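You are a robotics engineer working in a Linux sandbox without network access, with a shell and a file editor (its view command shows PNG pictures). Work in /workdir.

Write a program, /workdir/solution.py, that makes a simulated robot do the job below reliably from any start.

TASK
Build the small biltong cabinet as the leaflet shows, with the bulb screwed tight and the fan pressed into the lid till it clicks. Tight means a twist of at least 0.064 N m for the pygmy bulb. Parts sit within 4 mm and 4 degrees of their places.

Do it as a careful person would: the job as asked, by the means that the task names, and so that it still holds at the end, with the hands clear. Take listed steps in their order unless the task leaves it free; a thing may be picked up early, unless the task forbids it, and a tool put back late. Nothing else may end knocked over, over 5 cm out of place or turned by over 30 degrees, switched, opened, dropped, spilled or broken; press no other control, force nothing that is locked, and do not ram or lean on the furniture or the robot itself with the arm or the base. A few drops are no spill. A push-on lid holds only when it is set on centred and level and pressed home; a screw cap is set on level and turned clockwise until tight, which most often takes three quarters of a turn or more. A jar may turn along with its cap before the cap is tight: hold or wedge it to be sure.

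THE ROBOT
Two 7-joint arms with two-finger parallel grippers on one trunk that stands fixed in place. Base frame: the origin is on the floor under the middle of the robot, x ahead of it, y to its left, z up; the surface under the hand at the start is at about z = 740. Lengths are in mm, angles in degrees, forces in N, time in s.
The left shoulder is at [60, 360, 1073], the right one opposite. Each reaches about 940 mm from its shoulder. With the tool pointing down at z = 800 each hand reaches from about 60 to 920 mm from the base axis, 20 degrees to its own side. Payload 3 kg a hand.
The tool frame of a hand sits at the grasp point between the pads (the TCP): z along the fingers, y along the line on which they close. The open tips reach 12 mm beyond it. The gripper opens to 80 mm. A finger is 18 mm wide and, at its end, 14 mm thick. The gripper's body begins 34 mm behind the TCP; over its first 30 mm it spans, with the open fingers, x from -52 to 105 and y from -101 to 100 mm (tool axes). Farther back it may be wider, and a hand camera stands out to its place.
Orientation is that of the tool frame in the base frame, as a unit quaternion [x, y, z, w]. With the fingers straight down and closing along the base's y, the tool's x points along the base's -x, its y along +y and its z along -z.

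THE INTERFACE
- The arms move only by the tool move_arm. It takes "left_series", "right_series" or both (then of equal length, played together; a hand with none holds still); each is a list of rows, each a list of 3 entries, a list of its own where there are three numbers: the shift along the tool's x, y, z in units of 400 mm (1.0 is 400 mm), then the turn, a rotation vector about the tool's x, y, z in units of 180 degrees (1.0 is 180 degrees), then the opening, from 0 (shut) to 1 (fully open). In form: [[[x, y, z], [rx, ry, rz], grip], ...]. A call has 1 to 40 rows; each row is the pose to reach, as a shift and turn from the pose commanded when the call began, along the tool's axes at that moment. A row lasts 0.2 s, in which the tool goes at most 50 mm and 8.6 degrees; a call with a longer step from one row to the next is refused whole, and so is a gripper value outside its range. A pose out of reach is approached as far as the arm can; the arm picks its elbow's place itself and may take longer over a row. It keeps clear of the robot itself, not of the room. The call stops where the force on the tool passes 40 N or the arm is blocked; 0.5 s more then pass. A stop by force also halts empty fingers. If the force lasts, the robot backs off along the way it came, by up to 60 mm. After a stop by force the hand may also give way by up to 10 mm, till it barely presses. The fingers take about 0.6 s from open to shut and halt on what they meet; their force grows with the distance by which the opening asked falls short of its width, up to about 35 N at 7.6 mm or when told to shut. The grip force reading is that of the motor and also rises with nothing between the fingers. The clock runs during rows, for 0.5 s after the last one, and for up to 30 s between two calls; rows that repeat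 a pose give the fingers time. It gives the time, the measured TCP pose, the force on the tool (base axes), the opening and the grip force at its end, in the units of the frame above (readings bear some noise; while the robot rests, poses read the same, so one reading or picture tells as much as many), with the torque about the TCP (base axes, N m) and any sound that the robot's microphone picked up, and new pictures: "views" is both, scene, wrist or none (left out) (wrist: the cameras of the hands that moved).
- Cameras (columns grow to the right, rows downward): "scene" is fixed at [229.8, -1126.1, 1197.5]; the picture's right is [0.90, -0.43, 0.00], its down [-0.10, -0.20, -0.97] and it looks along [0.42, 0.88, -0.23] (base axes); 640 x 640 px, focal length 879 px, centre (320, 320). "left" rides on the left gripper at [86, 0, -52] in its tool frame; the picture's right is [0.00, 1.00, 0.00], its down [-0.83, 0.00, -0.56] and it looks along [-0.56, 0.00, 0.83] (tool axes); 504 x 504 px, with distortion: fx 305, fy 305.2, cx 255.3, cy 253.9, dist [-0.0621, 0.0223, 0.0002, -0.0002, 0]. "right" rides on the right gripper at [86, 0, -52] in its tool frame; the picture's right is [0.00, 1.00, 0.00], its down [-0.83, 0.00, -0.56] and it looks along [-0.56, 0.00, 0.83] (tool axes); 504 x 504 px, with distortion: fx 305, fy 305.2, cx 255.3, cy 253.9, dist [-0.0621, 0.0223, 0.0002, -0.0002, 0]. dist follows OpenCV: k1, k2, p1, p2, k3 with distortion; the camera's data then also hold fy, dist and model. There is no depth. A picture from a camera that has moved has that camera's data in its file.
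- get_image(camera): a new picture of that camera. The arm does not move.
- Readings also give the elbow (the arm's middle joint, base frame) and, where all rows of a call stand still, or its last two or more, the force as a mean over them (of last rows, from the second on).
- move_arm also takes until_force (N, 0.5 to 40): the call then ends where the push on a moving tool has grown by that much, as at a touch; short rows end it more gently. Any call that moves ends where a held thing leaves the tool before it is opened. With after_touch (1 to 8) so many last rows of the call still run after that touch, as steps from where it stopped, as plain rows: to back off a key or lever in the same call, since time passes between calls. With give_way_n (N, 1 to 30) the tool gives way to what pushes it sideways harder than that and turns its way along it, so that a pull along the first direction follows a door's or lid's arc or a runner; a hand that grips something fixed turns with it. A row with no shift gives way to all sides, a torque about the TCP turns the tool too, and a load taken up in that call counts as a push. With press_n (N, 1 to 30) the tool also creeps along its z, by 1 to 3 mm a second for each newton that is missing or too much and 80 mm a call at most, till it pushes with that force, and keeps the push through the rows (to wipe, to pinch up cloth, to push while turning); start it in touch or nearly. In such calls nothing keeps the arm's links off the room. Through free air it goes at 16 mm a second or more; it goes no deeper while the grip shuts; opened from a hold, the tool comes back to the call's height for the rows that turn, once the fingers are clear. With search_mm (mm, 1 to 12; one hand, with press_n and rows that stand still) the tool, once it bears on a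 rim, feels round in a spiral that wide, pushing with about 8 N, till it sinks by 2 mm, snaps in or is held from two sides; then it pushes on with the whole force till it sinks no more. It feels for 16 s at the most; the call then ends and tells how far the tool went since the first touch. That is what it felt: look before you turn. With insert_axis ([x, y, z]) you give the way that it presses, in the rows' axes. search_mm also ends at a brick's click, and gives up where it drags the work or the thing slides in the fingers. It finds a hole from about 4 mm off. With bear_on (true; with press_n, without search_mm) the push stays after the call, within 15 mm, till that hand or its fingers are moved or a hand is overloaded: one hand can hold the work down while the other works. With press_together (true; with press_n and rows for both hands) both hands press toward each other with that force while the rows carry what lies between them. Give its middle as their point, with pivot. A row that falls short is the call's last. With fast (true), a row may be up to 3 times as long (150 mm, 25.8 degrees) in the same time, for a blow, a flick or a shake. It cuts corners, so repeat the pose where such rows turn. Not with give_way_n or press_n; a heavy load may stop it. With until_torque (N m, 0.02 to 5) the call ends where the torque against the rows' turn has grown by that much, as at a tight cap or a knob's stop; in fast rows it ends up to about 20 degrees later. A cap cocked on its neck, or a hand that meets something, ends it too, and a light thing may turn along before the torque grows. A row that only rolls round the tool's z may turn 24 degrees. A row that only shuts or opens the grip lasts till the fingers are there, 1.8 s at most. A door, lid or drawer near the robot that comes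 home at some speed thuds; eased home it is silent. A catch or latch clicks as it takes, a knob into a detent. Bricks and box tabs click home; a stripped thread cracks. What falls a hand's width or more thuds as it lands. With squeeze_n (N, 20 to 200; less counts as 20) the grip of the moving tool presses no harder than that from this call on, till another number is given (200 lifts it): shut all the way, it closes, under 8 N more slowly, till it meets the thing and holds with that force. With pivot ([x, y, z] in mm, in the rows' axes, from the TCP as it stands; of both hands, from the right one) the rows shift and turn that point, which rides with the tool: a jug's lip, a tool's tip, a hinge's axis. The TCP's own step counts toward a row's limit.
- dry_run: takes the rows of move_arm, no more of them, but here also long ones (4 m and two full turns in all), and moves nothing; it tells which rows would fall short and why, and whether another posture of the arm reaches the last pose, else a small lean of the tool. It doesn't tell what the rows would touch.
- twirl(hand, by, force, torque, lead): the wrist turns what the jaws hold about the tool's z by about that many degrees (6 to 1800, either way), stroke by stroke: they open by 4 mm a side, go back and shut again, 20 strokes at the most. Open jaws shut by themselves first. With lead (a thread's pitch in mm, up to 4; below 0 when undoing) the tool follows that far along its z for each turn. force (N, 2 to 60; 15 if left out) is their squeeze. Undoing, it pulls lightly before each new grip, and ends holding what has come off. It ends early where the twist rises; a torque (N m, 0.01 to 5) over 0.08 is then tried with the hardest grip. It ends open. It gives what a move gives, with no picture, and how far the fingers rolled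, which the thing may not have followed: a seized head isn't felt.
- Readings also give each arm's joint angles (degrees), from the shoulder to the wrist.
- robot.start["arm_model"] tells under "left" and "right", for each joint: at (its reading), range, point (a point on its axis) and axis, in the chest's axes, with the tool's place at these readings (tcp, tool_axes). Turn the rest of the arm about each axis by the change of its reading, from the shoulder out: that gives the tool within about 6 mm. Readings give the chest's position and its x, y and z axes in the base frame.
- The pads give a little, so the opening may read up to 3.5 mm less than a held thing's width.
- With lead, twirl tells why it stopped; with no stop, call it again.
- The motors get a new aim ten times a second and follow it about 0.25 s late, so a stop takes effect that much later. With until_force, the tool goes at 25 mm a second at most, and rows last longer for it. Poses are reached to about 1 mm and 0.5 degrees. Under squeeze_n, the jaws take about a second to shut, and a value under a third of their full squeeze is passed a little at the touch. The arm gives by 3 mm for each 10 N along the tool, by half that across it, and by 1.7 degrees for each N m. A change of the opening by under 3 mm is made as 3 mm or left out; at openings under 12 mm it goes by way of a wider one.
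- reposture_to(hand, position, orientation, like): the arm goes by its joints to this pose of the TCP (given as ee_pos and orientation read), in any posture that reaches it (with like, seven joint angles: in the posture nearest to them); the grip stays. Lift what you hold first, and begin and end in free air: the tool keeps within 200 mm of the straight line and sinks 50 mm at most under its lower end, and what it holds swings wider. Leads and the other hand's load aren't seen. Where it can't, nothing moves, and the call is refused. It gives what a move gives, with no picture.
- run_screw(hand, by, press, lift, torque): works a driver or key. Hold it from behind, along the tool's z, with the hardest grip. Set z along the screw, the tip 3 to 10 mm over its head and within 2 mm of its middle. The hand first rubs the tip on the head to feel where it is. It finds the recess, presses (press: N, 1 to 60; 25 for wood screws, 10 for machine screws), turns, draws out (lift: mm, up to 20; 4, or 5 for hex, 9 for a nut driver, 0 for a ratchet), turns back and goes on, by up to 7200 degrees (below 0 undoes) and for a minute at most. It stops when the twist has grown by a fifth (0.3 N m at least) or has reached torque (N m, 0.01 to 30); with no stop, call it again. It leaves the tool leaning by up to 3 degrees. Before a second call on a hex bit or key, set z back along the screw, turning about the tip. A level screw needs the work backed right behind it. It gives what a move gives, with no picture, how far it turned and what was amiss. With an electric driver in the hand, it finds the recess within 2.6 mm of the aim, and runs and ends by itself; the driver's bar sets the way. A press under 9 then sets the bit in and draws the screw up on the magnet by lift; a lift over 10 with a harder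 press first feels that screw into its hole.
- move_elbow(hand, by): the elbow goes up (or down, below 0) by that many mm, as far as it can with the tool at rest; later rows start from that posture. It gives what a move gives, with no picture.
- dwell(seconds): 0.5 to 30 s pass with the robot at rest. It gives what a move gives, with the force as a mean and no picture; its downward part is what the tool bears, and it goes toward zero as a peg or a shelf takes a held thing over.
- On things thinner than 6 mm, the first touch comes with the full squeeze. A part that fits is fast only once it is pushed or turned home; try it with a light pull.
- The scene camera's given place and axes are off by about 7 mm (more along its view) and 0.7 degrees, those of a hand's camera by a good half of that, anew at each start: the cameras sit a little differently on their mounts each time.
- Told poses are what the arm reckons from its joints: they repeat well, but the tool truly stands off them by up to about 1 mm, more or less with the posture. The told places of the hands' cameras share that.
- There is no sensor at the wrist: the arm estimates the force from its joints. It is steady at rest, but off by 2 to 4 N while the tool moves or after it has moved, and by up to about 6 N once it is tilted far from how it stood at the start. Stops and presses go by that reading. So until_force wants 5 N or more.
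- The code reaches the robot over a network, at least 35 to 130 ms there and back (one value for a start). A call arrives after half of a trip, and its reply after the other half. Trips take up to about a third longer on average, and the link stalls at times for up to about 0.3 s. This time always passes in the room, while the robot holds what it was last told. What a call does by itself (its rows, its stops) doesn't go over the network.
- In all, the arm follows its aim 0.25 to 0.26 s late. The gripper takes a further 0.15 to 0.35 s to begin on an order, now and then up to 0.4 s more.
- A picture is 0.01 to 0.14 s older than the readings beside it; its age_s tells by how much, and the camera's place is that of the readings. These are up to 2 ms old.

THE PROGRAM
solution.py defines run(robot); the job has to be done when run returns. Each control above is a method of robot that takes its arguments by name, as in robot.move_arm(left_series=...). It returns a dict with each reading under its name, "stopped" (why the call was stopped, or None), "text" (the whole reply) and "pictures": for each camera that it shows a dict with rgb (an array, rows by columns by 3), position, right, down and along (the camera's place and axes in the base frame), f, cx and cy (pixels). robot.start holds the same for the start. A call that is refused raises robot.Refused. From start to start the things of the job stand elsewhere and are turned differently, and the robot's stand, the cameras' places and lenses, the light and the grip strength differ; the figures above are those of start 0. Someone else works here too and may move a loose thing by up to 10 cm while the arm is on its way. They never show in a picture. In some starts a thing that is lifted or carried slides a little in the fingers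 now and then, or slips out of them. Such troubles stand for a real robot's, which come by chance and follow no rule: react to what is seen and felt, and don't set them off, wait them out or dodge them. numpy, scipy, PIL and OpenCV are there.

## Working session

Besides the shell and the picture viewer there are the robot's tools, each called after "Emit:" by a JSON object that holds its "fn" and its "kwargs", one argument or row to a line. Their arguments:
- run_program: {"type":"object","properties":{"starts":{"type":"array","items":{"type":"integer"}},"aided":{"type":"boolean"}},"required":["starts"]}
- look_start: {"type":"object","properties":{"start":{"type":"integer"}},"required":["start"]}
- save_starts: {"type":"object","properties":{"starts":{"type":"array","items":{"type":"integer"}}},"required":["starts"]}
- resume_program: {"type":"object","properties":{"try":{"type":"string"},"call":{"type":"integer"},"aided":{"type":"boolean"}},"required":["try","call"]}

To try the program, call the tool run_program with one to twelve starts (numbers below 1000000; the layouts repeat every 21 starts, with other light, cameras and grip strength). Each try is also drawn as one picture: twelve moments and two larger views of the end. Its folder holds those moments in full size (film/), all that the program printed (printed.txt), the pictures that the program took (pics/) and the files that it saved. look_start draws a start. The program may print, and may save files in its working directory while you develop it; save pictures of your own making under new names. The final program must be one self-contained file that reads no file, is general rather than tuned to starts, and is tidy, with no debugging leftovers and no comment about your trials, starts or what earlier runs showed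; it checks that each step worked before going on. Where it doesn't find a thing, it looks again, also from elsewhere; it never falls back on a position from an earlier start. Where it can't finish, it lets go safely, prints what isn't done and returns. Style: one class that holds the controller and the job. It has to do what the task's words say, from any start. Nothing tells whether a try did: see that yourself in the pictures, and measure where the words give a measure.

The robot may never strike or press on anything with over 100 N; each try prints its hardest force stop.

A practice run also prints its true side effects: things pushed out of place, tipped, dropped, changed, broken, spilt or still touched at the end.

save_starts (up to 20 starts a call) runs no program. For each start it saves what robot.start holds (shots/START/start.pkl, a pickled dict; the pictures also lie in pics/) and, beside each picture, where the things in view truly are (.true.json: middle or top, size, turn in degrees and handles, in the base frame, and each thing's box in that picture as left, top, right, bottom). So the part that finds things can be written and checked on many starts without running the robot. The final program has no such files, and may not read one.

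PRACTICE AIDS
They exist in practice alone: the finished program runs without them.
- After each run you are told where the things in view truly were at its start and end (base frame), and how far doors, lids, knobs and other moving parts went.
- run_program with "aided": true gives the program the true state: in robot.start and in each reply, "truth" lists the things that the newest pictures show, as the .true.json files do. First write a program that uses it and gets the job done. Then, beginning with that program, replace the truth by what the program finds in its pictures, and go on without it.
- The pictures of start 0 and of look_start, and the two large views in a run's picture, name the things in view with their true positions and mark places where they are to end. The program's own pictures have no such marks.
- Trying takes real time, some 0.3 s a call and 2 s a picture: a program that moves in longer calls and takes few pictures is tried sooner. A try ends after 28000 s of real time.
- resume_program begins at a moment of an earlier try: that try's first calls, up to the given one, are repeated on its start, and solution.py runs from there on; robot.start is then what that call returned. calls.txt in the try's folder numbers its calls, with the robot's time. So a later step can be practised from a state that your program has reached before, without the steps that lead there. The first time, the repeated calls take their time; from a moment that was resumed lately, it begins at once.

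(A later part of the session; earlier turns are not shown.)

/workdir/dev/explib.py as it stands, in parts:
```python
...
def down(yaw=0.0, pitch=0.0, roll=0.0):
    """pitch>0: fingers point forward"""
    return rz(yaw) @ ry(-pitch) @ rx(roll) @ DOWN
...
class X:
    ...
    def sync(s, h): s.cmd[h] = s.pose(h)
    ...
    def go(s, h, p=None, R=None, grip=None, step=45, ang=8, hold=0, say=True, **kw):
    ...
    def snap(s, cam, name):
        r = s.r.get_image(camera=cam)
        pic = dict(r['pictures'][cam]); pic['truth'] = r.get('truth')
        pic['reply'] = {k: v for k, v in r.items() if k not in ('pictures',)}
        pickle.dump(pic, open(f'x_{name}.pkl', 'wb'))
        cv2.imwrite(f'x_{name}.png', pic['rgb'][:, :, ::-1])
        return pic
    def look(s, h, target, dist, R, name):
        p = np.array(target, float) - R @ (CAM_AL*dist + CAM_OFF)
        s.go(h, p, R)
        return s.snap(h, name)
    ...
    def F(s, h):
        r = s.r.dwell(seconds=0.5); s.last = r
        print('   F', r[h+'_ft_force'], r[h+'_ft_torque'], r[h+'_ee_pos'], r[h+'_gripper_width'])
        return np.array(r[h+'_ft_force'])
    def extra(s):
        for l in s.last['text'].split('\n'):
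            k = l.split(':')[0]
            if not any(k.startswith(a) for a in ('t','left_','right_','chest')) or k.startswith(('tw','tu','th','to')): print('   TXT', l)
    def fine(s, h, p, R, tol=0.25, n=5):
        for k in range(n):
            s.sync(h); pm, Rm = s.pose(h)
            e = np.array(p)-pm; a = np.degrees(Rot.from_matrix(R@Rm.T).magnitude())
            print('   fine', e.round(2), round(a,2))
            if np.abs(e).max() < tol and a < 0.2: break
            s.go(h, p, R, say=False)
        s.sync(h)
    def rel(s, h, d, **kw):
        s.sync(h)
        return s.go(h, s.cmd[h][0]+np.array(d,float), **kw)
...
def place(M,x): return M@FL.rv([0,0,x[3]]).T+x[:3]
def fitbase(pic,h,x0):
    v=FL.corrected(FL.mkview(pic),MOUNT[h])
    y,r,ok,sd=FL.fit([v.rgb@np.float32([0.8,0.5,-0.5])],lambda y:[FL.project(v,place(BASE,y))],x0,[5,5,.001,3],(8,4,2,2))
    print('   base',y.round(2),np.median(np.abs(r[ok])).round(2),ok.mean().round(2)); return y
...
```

View /tmp/m0.png

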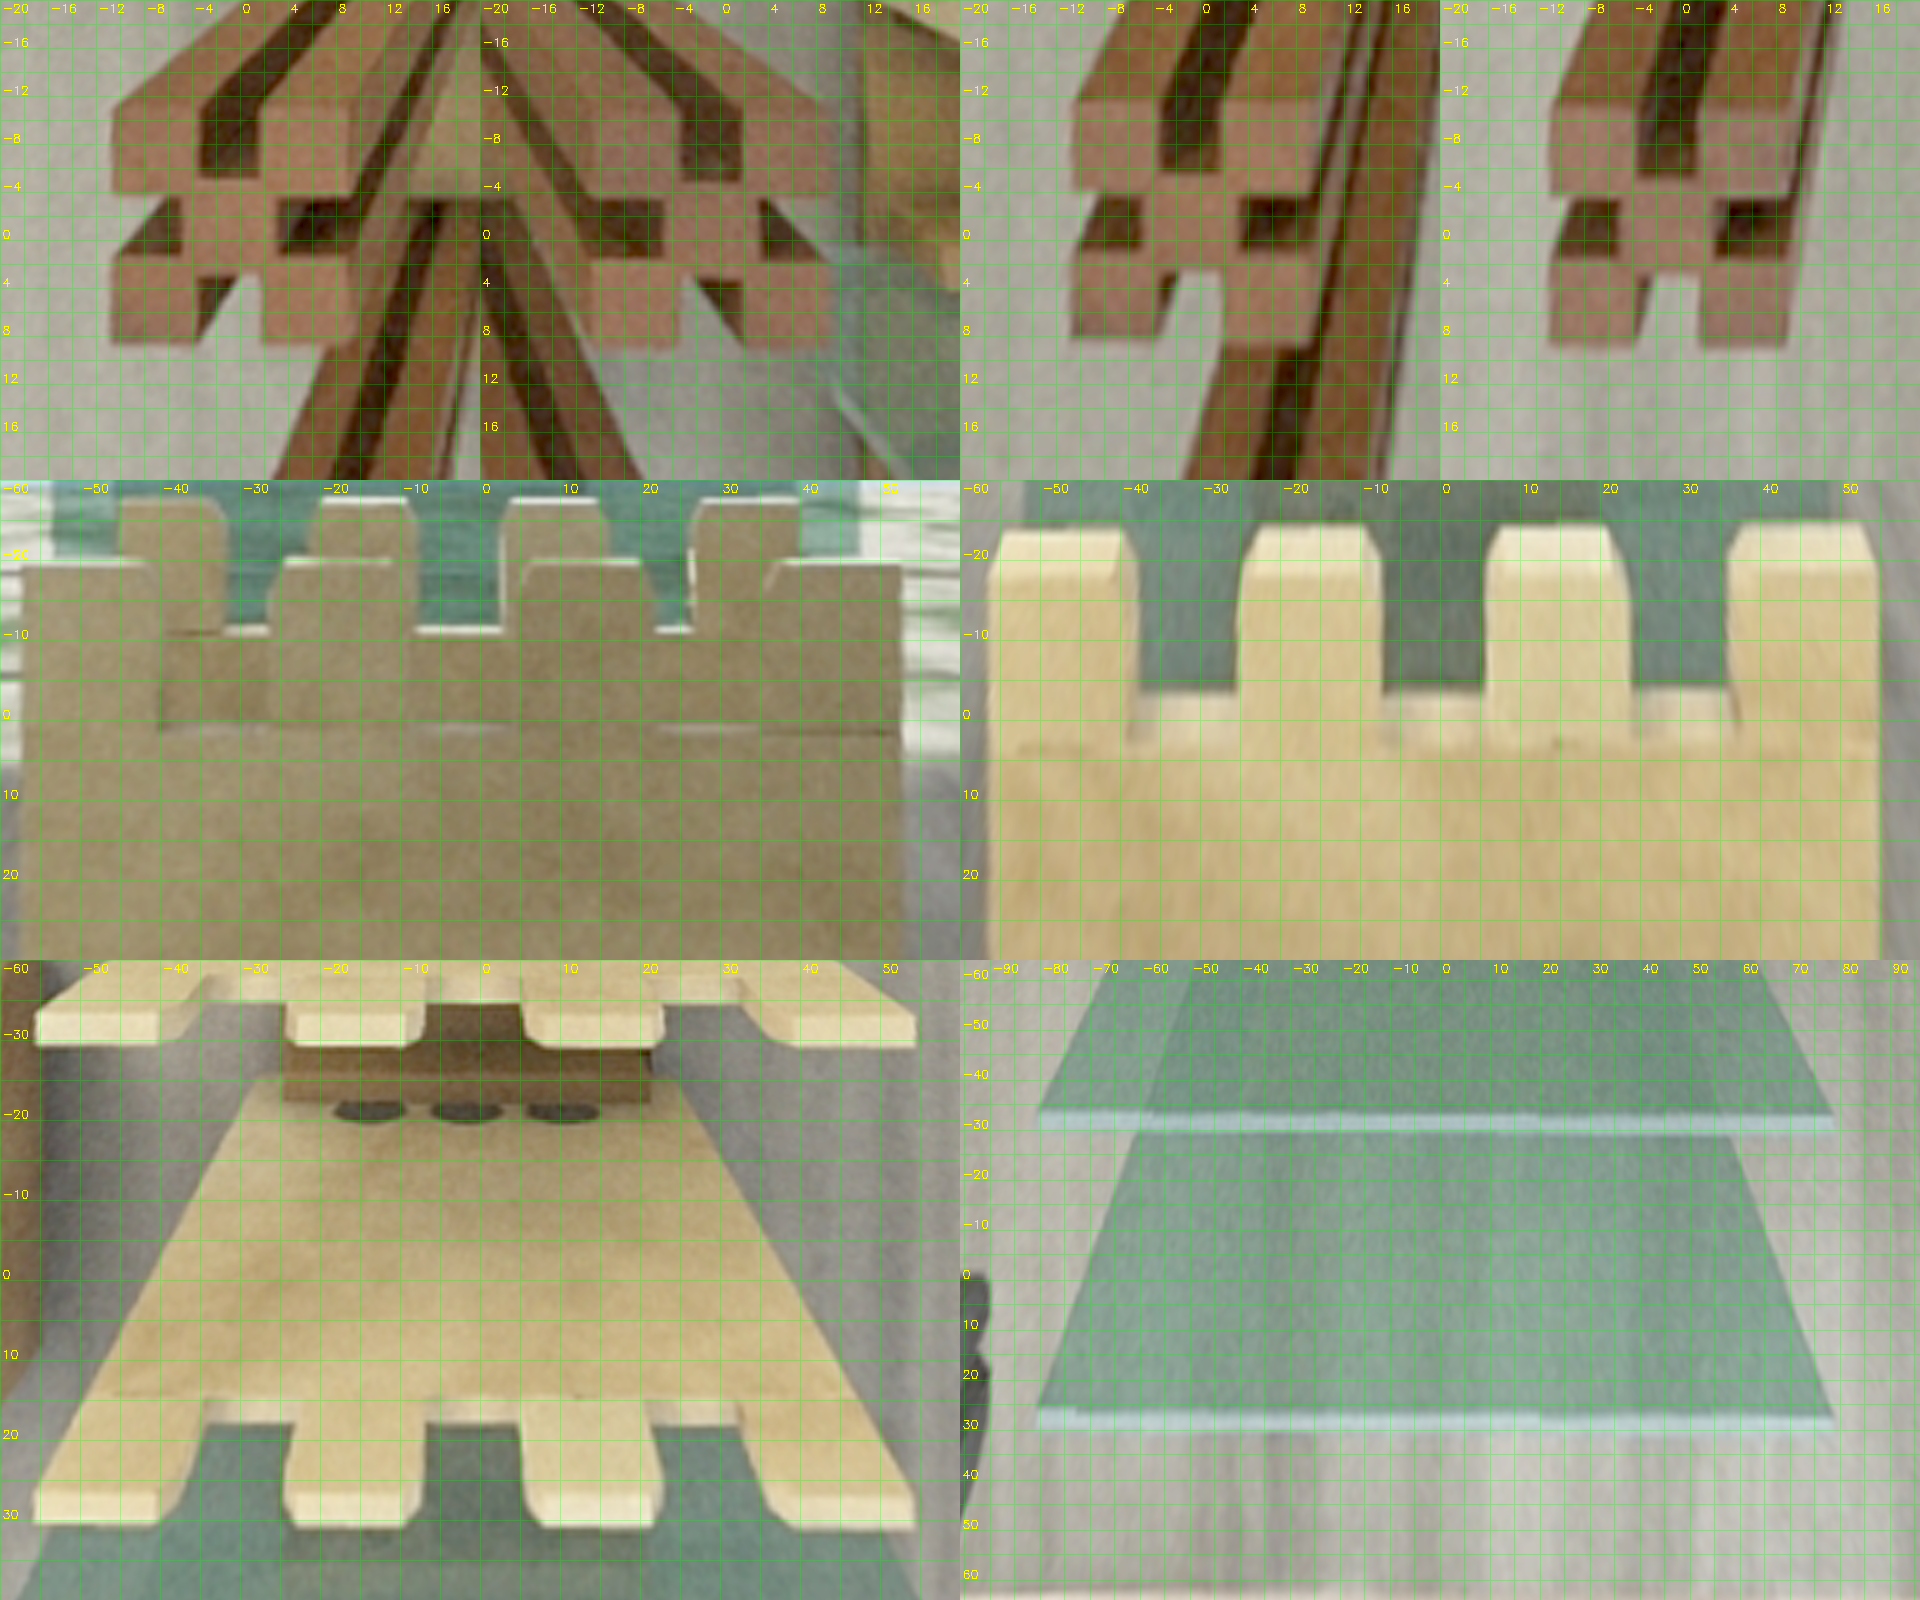

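```bash
cd /workdir; ls; ls dev runs; cat dev/explib.py
```

```text
dev
pics
runs
shots
solution.py
start0
tools_list.py
dev:
__pycache__
cam.py
e1.py
e2.py
e3.py
e4.py
e5.py
e6.py
explib.py
fitlib.py
mont.py

runs:
002_start0
003_start0
004_start0
005_start0
006_start0
007_start0
008_start0
009_start0
010_start0
import numpy as np, cv2, pickle, json
from scipy.spatial.transform import Rotation as Rot, Slerp

DOWN = np.diag([-1.0, 1.0, -1.0])
def rz(a): return Rot.from_euler('z', a, degrees=True).as_matrix()
def ry(a): return Rot.from_euler('y', a, degrees=True).as_matrix()
def rx(a): return Rot.from_euler('x', a, degrees=True).as_matrix()
def down(yaw=0.0, pitch=0.0, roll=0.0):
    """pitch>0: fingers point forward"""
    return rz(yaw) @ ry(-pitch) @ rx(roll) @ DOWN
CAM_OFF = np.array([86.0, 0, -52.0])
CAM_AL = np.array([-0.56, 0, 0.83]); CAM_AL /= np.linalg.norm(CAM_AL)

class X:
    def __init__(s, robot):
        s.r = robot; s.last = robot.start; s.n = 0
        s.grip = {h: min(1, s.last[h+'_gripper_width']/80) for h in ('left','right')}
        s.cmd = {}
        for h in ('left','right'): s.sync(h)
    def pose(s, h):
        return np.array(s.last[h+'_ee_pos'], float), Rot.from_quat(s.last[h+'_orientation']).as_matrix()
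    def sync(s, h): s.cmd[h] = s.pose(h)
    def rows(s, h, p, R, grip=None, step=45, ang=8, hold=0):
        p0, R0 = s.cmd[h]
        g = s.grip[h] if grip is None else grip
        d = R0.T @ (np.array(p, float) - p0); rv = Rot.from_matrix(R0.T @ R).as_rotvec()
        n = max(1, int(np.ceil(max(np.linalg.norm(d)/step, np.degrees(np.linalg.norm(rv))/ang))))
        rows = [[(d*k/n/400).tolist(), (rv*k/n/np.pi).tolist(), float(g)] for k in range(1, n+1)]
        return rows + [rows[-1]]*hold
    def go(s, h, p=None, R=None, grip=None, step=45, ang=8, hold=0, say=True, **kw):
        p = s.cmd[h][0] if p is None else np.array(p, float)
        R = s.cmd[h][1] if R is None else R
        while True:
            rows = s.rows(h, p, R, grip, step, ang, hold)
            part = rows[:40]
            s.last = s.r.move_arm(**{h+'_series': part}, **kw)
            if grip is not None: s.grip[h] = grip
            p0, R0 = s.cmd[h]
            s.cmd[h] = (p0 + R0 @ np.array(part[-1][0])*400, R0 @ Rot.from_rotvec(np.array(part[-1][1])*np.pi).as_matrix())
            pm, Rm = s.pose(h)
            err = pm - s.cmd[h][0]; ae = np.degrees(Rot.from_matrix(Rm @ s.cmd[h][1].T).as_rotvec())
            if say: print(h, 't', s.last['t'], 'at', pm, 'err', err.round(1), ae.round(2), 'F', s.last[h+'_ft_force'], 'T', s.last[h+'_ft_torque'], 'w', s.last[h+'_gripper_width'], s.last[h+'_finger_force'], 'q', s.last[h+'_joint angles'], 'STOP' if s.last['stopped'] else '', s.last['stopped'] or '')
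            if s.last['stopped'] or np.linalg.norm(err) > 5 or kw:
                s.sync(h); break
            if len(rows) <= 40: break
        return s.last
    def snap(s, cam, name):
        r = s.r.get_image(camera=cam)
        pic = dict(r['pictures'][cam]); pic['truth'] = r.get('truth')
        pic['reply'] = {k: v for k, v in r.items() if k not in ('pictures',)}
        pickle.dump(pic, open(f'x_{name}.pkl', 'wb'))
        cv2.imwrite(f'x_{name}.png', pic['rgb'][:, :, ::-1])
        return pic
    def look(s, h, target, dist, R, name):
        p = np.array(target, float) - R @ (CAM_AL*dist + CAM_OFF)
        s.go(h, p, R)
        return s.snap(h, name)
    def tr(s, name, k=0, cam='scene'):
        r = s.r.get_image(camera=cam)
        s.truth = r['truth']
        l = [t for t in r['truth'] if t['name']==name]
        print('TRUTH', [(t['name'], t['centre'], t['yaw'], t['tilt'], t['foot_top_z']) for t in l])
        return l[k] if l else None
    def F(s, h):
        r = s.r.dwell(seconds=0.5); s.last = r
        print('   F', r[h+'_ft_force'], r[h+'_ft_torque'], r[h+'_ee_pos'], r[h+'_gripper_width'])
        return np.array(r[h+'_ft_force'])
    def extra(s):
        for l in s.last['text'].split('\n'):
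            k = l.split(':')[0]
            if not any(k.startswith(a) for a in ('t','left_','right_','chest')) or k.startswith(('tw','tu','th','to')): print('   TXT', l)
    def fine(s, h, p, R, tol=0.25, n=5):
        for k in range(n):
            s.sync(h); pm, Rm = s.pose(h)
            e = np.array(p)-pm; a = np.degrees(Rot.from_matrix(R@Rm.T).magnitude())
            print('   fine', e.round(2), round(a,2))
            if np.abs(e).max() < tol and a < 0.2: break
            s.go(h, p, R, say=False)
        s.sync(h)
    def rel(s, h, d, **kw):
        s.sync(h)
        return s.go(h, s.cmd[h][0]+np.array(d,float), **kw)
SH = {'left': np.array([60,360,1073.]), 'right': np.array([60,-360,1073.])}
def stretch(h, p, R):
    c = np.array(p,float) - 207*R[:,2] - SH[h]; a = c@R[:,2]
    return np.hypot(a, np.linalg.norm(c-a*R[:,2])-88)
def radial(h,p): return np.degrees(np.arctan2(p[1]-SH[h][1], p[0]-SH[h][0]))
def lean(h, p, yaw, lim=700, mx=50):
    for t in range(0,mx+1):
        if stretch(h,p,down(yaw,t))<lim: return t
    return mx
import sys; sys.path.insert(0,'/workdir/dev')
import fitlib as FL
MOUNT={'left':np.array([-2.26,-1.03,0.8,-0.25,0.21,-0.17]),'right':np.array([-0.21,2.2,-2.5,-0.26,0.18,0.2])}
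BASE=np.concatenate([FL.rect(a*60,b*85,10.5,10.5,0,-1,2) for a in(1,-1) for b in(1,-1)]+[FL.rect(0,0,81,106,0,1,8,4)])
def place(M,x): return M@FL.rv([0,0,x[3]]).T+x[:3]
def fitbase(pic,h,x0):
    v=FL.corrected(FL.mkview(pic),MOUNT[h])
    y,r,ok,sd=FL.fit([v.rgb@np.float32([0.8,0.5,-0.5])],lambda y:[FL.project(v,place(BASE,y))],x0,[5,5,.001,3],(8,4,2,2))
    print('   base',y.round(2),np.median(np.abs(r[ok])).round(2),ok.mean().round(2)); return y
FLIP=rz(180)
```

```bash
cd /workdir; cat dev/fitlib.py; cat dev/cam.py; cat dev/mont.py; cat dev/e6.py; tail -5 runs/010_start0/calls.txt
```

```text
import numpy as np, cv2
from types import SimpleNamespace as NS
from scipy.spatial.transform import Rotation as Rot
from scipy.ndimage import map_coordinates
def rv(v): return Rot.from_rotvec(v, degrees=True).as_matrix()
def mkview(p):
    A=np.array([p['right'],p['down'],p['along']],float).T
    u,_,vt=np.linalg.svd(A)
    return NS(rgb=p['rgb'].astype(np.float32),p=np.array(p['position'],float),R=u@vt,f=np.array([p['f'],p.get('fy',p['f'])]),c=np.array([p['cx'],p['cy']]),dist=np.array(p.get('dist',[0]*5),float))
def corrected(v,m):
    return NS(**{**v.__dict__,'p':v.p+v.R@m[:3],'R':v.R@rv(m[3:])})
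def project(v,X):
    c=(np.asarray(X,float)-v.p)@v.R
    z=np.maximum(c[...,2],1.0); x,y=c[...,0]/z,c[...,1]/z; k1,k2,p1,p2,k3=v.dist; r2=np.minimum(x*x+y*y,3)
    g=1+r2*(k1+r2*(k2+r2*k3))
    return np.stack([x*g+2*p1*x*y+p2*(r2+2*x*x), y*g+p1*(r2+2*y*y)+2*p2*x*y],-1)*v.f+v.c
def seg(a,b,inside,step=3.0,trim=2.0):
    a,b=np.array(a,float),np.array(b,float); L=np.linalg.norm(b-a); t=(b-a)/L
    s=np.linspace(trim,L-trim,max(2,int((L-2*trim)/step)+1))
    P=a+s[:,None]*t
    return np.stack([P,P+0.5*t,P+0.5*np.array(inside,float)],1)
def rect(cx,cy,hx,hy,z,sign=1,step=3.0,trim=2.0):
    c=[(cx-hx,cy-hy),(cx+hx,cy-hy),(cx+hx,cy+hy),(cx-hx,cy+hy)]; ins=[(0,1),(-1,0),(0,-1),(1,0)]
    return np.concatenate([seg((*c[i],z),(*c[(i+1)%4],z),(sign*ins[i][0],sign*ins[i][1],0),step,trim) for i in range(4)])
def find(img,uv3,w):
    uv=uv3[:,0]; t=uv3[:,1]-uv; t/=np.linalg.norm(t,axis=1,keepdims=True)+1e-9
    n=np.stack([-t[:,1],t[:,0]],1); n*=np.sign(((uv3[:,2]-uv)*n).sum(1))[:,None]
    s=np.arange(-w-1.5,w+1.51,0.5)
    pts=uv[:,None,None]+s[None,:,None,None]*n[:,None,None]+np.array([-1,0,1.])[None,None,:,None]*t[:,None,None]
    prof=map_coordinates(img,[pts[...,1],pts[...,0]],order=1,mode='nearest').mean(2)
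    g=(prof[:,4:]+prof[:,3:-1]-prof[:,1:-3]-prof[:,:-4])/2; s=s[2:-2]
    k=np.argmax(g[:,1:-1],1)+1; i=np.arange(len(k))
    a,b,c=g[i,k-1],g[i,k],g[i,k+1]
    d=s[k]+0.25*(a-c)/np.minimum(a-2*b+c,-1e-6)
    ok=(b>=a)&(b>=c)&(b>6)&(uv.min(1)>4)&(uv.max(1)<img.shape[0]-5)
    return uv+d[:,None]*n,n,ok,b
def fit(imgs,model,x0,sig,wins=(12,6,3,2)):
    x=np.array(x0,float); sig=np.array(sig,float)
    for w in wins:
        F=[find(im,u,w) for im,u in zip(imgs,model(x))]
        T,N,ok=(np.concatenate([f[i] for f in F]) for i in range(3))
        res=lambda x:((np.concatenate([u[:,0] for u in model(x)])-T)*N).sum(1)
        r=res(x); J=np.stack([(res(x+e)-r)/0.01 for e in np.eye(len(x))*0.01],1)
        dx=np.zeros_like(x)
        for sc in np.geomspace(w,max(0.3,w/8),6):
            W=ok/(1+((r+J@dx)/sc)**2)**2/ (0.5**2)
            H=J.T@(J*W[:,None])+np.diag(1/sig**2)
            dx=-np.linalg.solve(H,J.T@(W*r)+(x-x0)/sig**2)
        x=x+dx
    r=res(x); return x,r,ok,np.sqrt(np.diag(np.linalg.inv(H)))
import numpy as np, cv2, pickle
def load(f): return pickle.load(open(f,'rb'))
def K(p): return np.array([[p['f'],0,p['cx']],[0,p.get('fy',p['f']),p['cy']],[0,0,1.]])
def D(p): return np.array(p.get('dist',[0,0,0,0,0]),float)
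def Rc(p): return np.array([p['right'],p['down'],p['along']],float)
def proj(p,X):
    X=np.atleast_2d(np.array(X,float)); c=(X-p['position'])@Rc(p).T
    x,y=c[:,0]/c[:,2],c[:,1]/c[:,2]; k1,k2,p1,p2,k3=D(p); r2=x*x+y*y
    g=1+k1*r2+k2*r2*r2+k3*r2**3
    xd=x*g+2*p1*x*y+p2*(r2+2*x*x); yd=y*g+p1*(r2+2*y*y)+2*p2*x*y
    return np.stack([p['f']*xd+p['cx'],p.get('fy',p['f'])*yd+p['cy']],1)
def ray(p,uv):
    n=cv2.undistortPoints(np.array(uv,float).reshape(-1,1,2),K(p),D(p)).reshape(-1,2)
    return np.c_[n,np.ones(len(n))]@Rc(p)
def onz(p,uv,z):
    d=ray(p,uv); return p['position']+d*((z-p['position'][2])/d[:,2:3])
def ortho(p,o,u,v,nu,nv,res):
    """plane centred at o, image right=u, image down=v"""
    a=(np.arange(nu)-(nu-1)/2)*res; b=(np.arange(nv)-(nv-1)/2)*res
    X=np.array(o,float)+a[None,:,None]*np.array(u,float)+b[:,None,None]*np.array(v,float)
    uv=proj(p,X.reshape(-1,3)).reshape(nv,nu,2).astype(np.float32)
    return cv2.remap(p['rgb'],uv[...,0],uv[...,1],cv2.INTER_CUBIC)
def grid(im,res,step=10,lab=20):
    im=im.copy(); h,w=im.shape[:2]; ov=im.copy()
    for k in range(-100,101):
        x=int(round((w-1)/2+k*step/res)); y=int(round((h-1)/2+k*step/res))
        if 0<=x<w:
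            cv2.line(ov,(x,0),(x,h),(0,255,0),1)
            if (k*step)%lab==0: cv2.putText(im,str(k*step),(x+2,12),0,0.4,(255,255,0),1);cv2.putText(ov,str(k*step),(x+2,12),0,0.4,(255,255,0),1)
        if 0<=y<h:
            cv2.line(ov,(0,y),(w,y),(0,255,0),1)
            if (k*step)%lab==0: cv2.putText(im,str(k*step),(2,y-2),0,0.4,(255,255,0),1);cv2.putText(ov,str(k*step),(2,y-2),0,0.4,(255,255,0),1)
    return cv2.addWeighted(im,0.75,ov,0.25,0)
def save(f,im): cv2.imwrite(f,im[:,:,::-1])
import fitlib as FL
MOUNT={'left':np.array([-2.26,-1.03,0.8,-0.25,0.21,-0.17]),'right':np.array([-0.21,2.2,-2.5,-0.26,0.18,0.2])}
def cal(f,h):
    p=load(f); v=FL.corrected(FL.mkview(p),MOUNT[h]); p=dict(p)
    p['position']=v.p; p['right'],p['down'],p['along']=v.R.T
    return p
def gam(im,g=0.6): return (255*(im/255.)**g).astype(np.uint8)
import cv2,numpy as np,sys
# usage: mont.py out scale cols files...
out,sc,cols=sys.argv[1],float(sys.argv[2]),int(sys.argv[3])
ims=[]
for f in sys.argv[4:]:
    i=cv2.imread(f)
    if i.shape[0]==640 and any(cv2.imread(g).shape[0]==504 for g in sys.argv[4:]): i=cv2.resize(i,(504,504),interpolation=cv2.INTER_AREA)
    i=cv2.resize(i,None,fx=sc,fy=sc,interpolation=cv2.INTER_CUBIC)
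    cv2.putText(i,f.split('/')[-1],(5,15),0,0.5,(0,255,255),1)
    ims.append(i)
while len(ims)%cols: ims.append(np.zeros_like(ims[0]))
cv2.imwrite(out,np.vstack([np.hstack(ims[i:i+cols]) for i in range(0,len(ims),cols)]))
def run(robot):
    x = X(robot); h='right'; x.grip[h]=0
    x.F(h)
    R=x.pose(h)[1]
    b=fitbase(x.snap(h,'b'),h,[611,170,774.3,-5])
    for off in ([0,0],[1.5,0],[0,-2.5],[-3.5,0],[0,0]):
        print('OFFSET',off)
        x.sync(h); x.go(h,[b[0]+off[0],b[1]+off[1],865],R,step=15); x.sync(h); x.go(h,[b[0]+off[0],b[1]+off[1],855],R,step=3)
        x.rel(h,[0,0,-25],step=1.5,until_force=6); x.F(h); x.tr('slotted drip shield',cam=h)
    x.last = robot.move_arm(right_series=[[[0,0,0],[0,0,0],0]]*4, press_n=12, insert_axis=(R.T@[0,0,-1]).tolist()); x.extra(); x.F(h); x.tr('slotted drip shield',cam=h)
    x.sync(h); x.go(h,grip=1,hold=2); x.rel(h,[0,0,100]); x.tr('slotted drip shield',cam=h)
    x.go(h,[550,-50,1000],down(110)); x.go(h,[550,-150,1000],down(10))
    x.look(h,[700,-150,765],170,down(0,-25),'rod0')
    x.look(h,[700,-150,765],170,down(90,10),'rod1')
    x.look(h,[746,0,765],130,down(20,-10),'fan0')
    x.look(h,[746,0,755],150,down(20,30),'fan1')
    x.go(h,[700,-150,950],down(10))
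    x.look(h,[883,-187,765],200,down(10,10),'lid0')
    x.look(h,[883,-187,765],150,down(10,10),'lid1')
    x.go(h,[450,-350,1050],down(0))
    h='left'
    x.go(h,[600,385,1050],down(0))
    x.look(h,[738,385,941],130,down(0,-15),'po0')
    x.look(h,[738,385,941],160,down(0,0),'po1')
    x.look(h,[770,385,850],300,down(0,10),'po2')
    x.go(h,[600,500,1050],down(0))
    x.look(h,[690,555,850],230,down(0,30),'pa0')
    x.go(h,[600,500,1050],down(0))
    x.look(h,[750,555,916],180,down(0,0),'pa1')
    x.look(h,[750,555,916],220,down(-90,0),'pa2')
    x.look(h,[780,555,916],220,down(-60,10),'pa3')
    x.go(h,[650,400,1050],down(0))
212 368.6 s move_arm
213 368.7 s get_image
214 370.8 s move_arm
215 370.9 s get_image
216 373.1 s move_arm
```

View /workdir/start0/pics/000_scene.png

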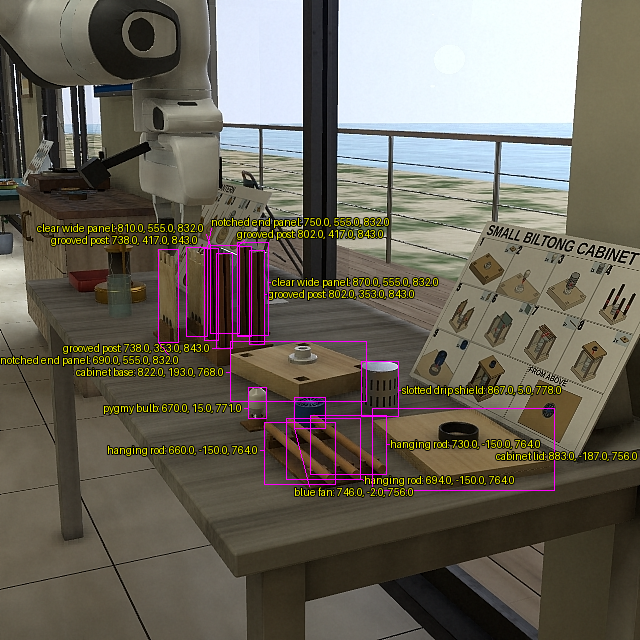

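```bash
cd /workdir; python dev/mont.py /tmp/m.png 1 3 runs/010_start0/x_{po0,po1,po2,pa0,pa1,pa2,pa3,rod0,lid0}.png
```

```text
(no output)
```

View /tmp/m.png

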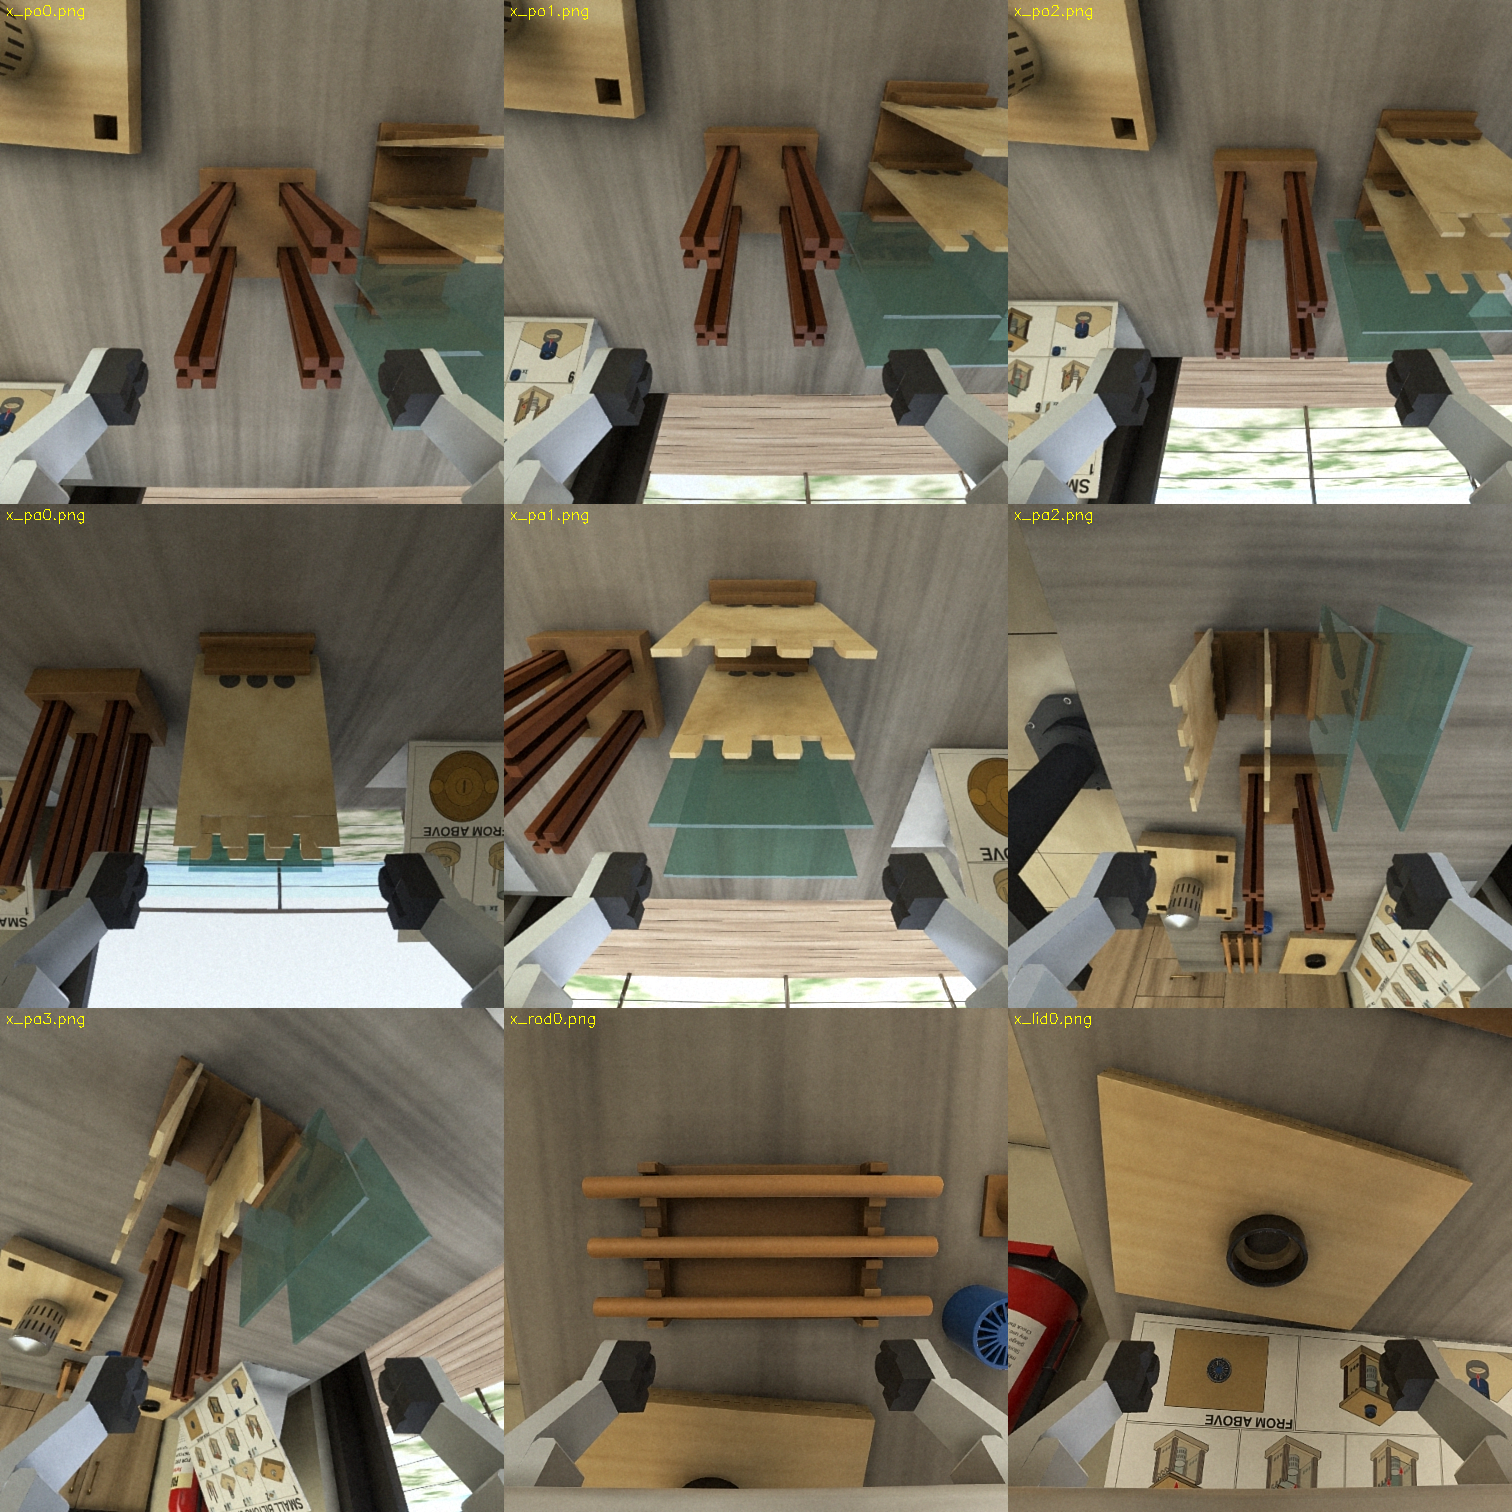

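```bash
cd /workdir; cat > dev/e7.py <<'EOF'
def posts(x):
    r = x.r.get_image(camera='scene')
    for t in r['truth']:
        if 'post' in t['name'] or 'base' in t['name'] or 'panel' in t['name']: print('   T', t['name'], t['centre'], t['yaw'], t['tilt'], t['foot_top_z'])
def run(robot):
    x = X(robot); h='left'
    x.F(h)
    pic=x.look(h,[611,170,775],260,down(-20,-20),'b0')
    b=fitbase(pic,h,[611,170,774.3,-5])
    print(pic['truth'][0].keys())
    x.go(h,[650,350,1050],down(0))
    socks=[place(np.array([[a*60,c*85,0.]]),b)[0] for a,c in ((1,-1),(-1,-1),(1,1),(-1,1))]
    for k,(P,off) in enumerate((((738,353),(0,0)),((738,417),(2,-1)))):
        x.go(h,[P[0],P[1],990],down(0),grip=0.55); x.fine(h,[P[0],P[1],960],down(0))
        x.go(h,[P[0],P[1],918],down(0),step=15); x.snap(h,f'pre{k}')
        x.go(h,grip=0,hold=3,squeeze_n=200); x.F(h)
        x.rel(h,[0,0,50],step=10); x.F(h); x.snap(h,f'held{k}')
        x.rel(h,[0,0,80])
        S=socks[k]+[off[0],off[1],0]; R=down(b[3])
        x.go(h,[S[0],S[1],1048],R)
        x.go(h,[S[0],S[1],775+172+8],R,step=25); x.fine(h,[S[0],S[1],775+172+8],R)
        x.snap(h,f'over{k}'); posts(x); print('SOCK',socks[k]); x.F(h)
        x.rel(h,[0,0,-35],step=1.5,until_force=6); x.F(h); posts(x)
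        x.last=robot.move_arm(left_series=[[[0,0,0],[0,0,0],0]]*4,press_n=20,search_mm=5); x.extra(); x.F(h); posts(x)
        x.snap(h,f'in{k}')
        x.sync(h); x.go(h,grip=0.55,hold=3); posts(x); x.rel(h,[0,0,100]); posts(x)
        x.snap(h,f'out{k}')
EOF
cat dev/explib.py dev/e7.py > solution.py
```

```text
(no output)
```

Emit:
{"fn": "resume_program", "kwargs": {
  "try": "010_start0",
  "call": 216,
  "aided": true
}}

```text
start 0: the program ran to its end; ended at 481 s after 76 calls; force stops 0; side effects: bb post0 on the floor; picture: runs/011_start0/film.png
truly, at the start (base frame, mm): cabinet base middle [822.0, 193.0, 768.0], turned -79.0 degrees; grooved post middle [738.0, 417.0, 843.0], turned -90.0 degrees; grooved post middle [738.0, 353.0, 843.0], turned -90.0 degrees; grooved post middle [802.0, 417.0, 843.0], turned -90.0 degrees; grooved post middle [802.0, 353.0, 843.0], turned -90.0 degrees; clear wide panel middle [810.0, 555.0, 832.0], turned -90.0 degrees; notched end panel middle [690.0, 555.0, 832.0], turned -90.0 degrees; clear wide panel middle [870.0, 555.0, 832.0], turned -90.0 degrees; notched end panel middle [750.0, 555.0, 832.0], turned -90.0 degrees; hanging rod middle [660.0, -150.0, 764.0], turned -90.0 degrees; hanging rod middle [694.0, -150.0, 764.0], turned -90.0 degrees; hanging rod middle [730.0, -150.0, 764.0], turned -90.0 degrees; slotted drip shield middle [867.0, 5.0, 778.0], turned -105.0 degrees; cabinet lid middle [883.0, -187.0, 756.0], turned -95.0 degrees; pygmy bulb middle [670.0, 15.0, 771.0], turned -90.0 degrees; blue fan middle [746.0, -2.0, 756.0], turned -81.0 degrees
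truly, at the end (base frame, mm): cabinet base middle [610.0, 170.0, 768.0], turned -95.0 degrees; grooved post middle [694.0, 63.0, 10.0], turned 79.0 degrees; grooved post middle [662.0, 79.0, 847.0], turned -95.0 degrees; grooved post middle [802.0, 417.0, 843.0], turned -90.0 degrees; grooved post middle [802.0, 353.0, 843.0], turned -90.0 degrees; clear wide panel middle [810.0, 555.0, 832.0], turned -90.0 degrees; notched end panel middle [690.0, 555.0, 832.0], turned -90.0 degrees; clear wide panel middle [870.0, 555.0, 832.0], turned -90.0 degrees; notched end panel middle [750.0, 555.0, 832.0], turned -90.0 degrees; hanging rod middle [660.0, -150.0, 764.0], turned -90.0 degrees; hanging rod middle [694.0, -150.0, 764.0], turned -90.0 degrees; hanging rod middle [730.0, -150.0, 764.0], turned -90.0 degrees; slotted drip shield middle [611.0, 170.0, 813.0], turned -85.0 degrees; cabinet lid middle [883.0, -187.0, 756.0], turned -95.0 degrees; blue fan middle [746.0, -2.0, 756.0], turned -81.0 degrees
0.0 0 [748.0, 916.0]
   T clear wide panel [870.0, 555.0, 832.0] -90.0 0 [748.0, 916.0]
   T notched end panel [750.0, 555.0, 832.0] -90.0 0 [748.0, 916.0]
   TXT left joints allow a turn about the tool's z of: [270.0, -90.0]
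   TXT the left tool went since the first touch: [5.1, -2.0, -0.7]
   TXT stops so far: 1, the hardest at 40 N
   F [-1.6, 0.2, 10.0] [0.55, 0.05, 0.04] [550.1, 87.7, 946.3] 20.2
   T cabinet base [610.0, 170.0, 768.0] -95.0 0 [740.0, 797.0]
   T grooved post [550.0, 89.0, 873.0] -96.0 1 [775.0, 971.0]
   T grooved post [662.0, 79.0, 847.0] -95.0 0 [750.0, 945.0]
   T grooved post [802.0, 417.0, 843.0] -90.0 0 [746.0, 941.0]
   T grooved post [802.0, 353.0, 843.0] -90.0 0 [746.0, 941.0]
   T clear wide panel [810.0, 555.0, 832.0] -90.0 0 [748.0, 916.0]
   T notched end panel [690.0, 555.0, 832.0] -90.0 0 [748.0, 916.0]
   T clear wide panel [870.0, 555.0, 832.0] -90.0 0 [748.0, 916.0]
   T notched end panel [750.0, 555.0, 832.0] -90.0 0 [748.0, 916.0]
left t 479.5 at [549.9  87.7 946.3] err [-0.2  0.   0. ] [0.01 0.11 0.  ] F [-1.2, -1.9, 0.8] T [0.14, -0.06, 0.06] w 43.9 0.1 q [4.6, 12.7, 25.1, 123.3, -8.5, 46.0, 29.4]  
   T cabinet base [610.0, 170.0, 768.0] -95.0 0 [740.0, 797.0]
   T grooved post [695.0, 66.0, 23.0] 173.0 84 [3.0, 43.0]
   T grooved post [662.0, 79.0, 847.0] -95.0 0 [750.0, 945.0]
   T grooved post [802.0, 417.0, 843.0] -90.0 0 [746.0, 941.0]
   T grooved post [802.0, 353.0, 843.0] -90.0 0 [746.0, 941.0]
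   T clear wide panel [810.0, 555.0, 832.0] -90.0 0 [748.0, 916.0]
   T notched end panel [690.0, 555.0, 832.0] -90.0 0 [748.0, 916.0]
   T clear wide panel [870.0, 555.0, 832.0] -90.0 0 [748.0, 916.0]
   T notched end panel [750.0, 555.0, 832.0] -90.0 0 [748.0, 916.0]
left t 480.8 at [ 549.4   88.9 1042.3] err [-0.5  1.2 -4. ] [-0.57  0.03  0.  ] F [-1.4, -3.4, 2.9] T [0.26, -0.11, 0.03] w 43.9 0.1 q [3.5, 4.1, 26.0, 118.3, -2.4, 58.3, 25.0]  
   T cabinet base [610.0, 170.0, 768.0] -95.0 0 [740.0, 797.0]
   T grooved post [694.0, 63.0, 10.0] 79.0 90 [0.0, 20.0]
   T grooved post [662.0, 79.0, 847.0] -95.0 0 [750.0, 945.0]
   T grooved post [802.0, 417.0, 843.0] -90.0 0 [746.0, 941.0]
   T grooved post [802.0, 353.0, 843.0] -90.0 0 [746.0, 941.0]
   T clear wide panel [810.0, 555.0, 832.0] -90.0 0 [748.0, 916.0]
   T notched end panel [690.0, 555.0, 832.0] -90.0 0 [748.0, 916.0]
   T clear wide panel [870.0, 555.0, 832.0] -90.0 0 [748.0, 916.0]
   T notched end panel [750.0, 555.0, 832.0] -90.0 0 [748.0, 916.0]
```

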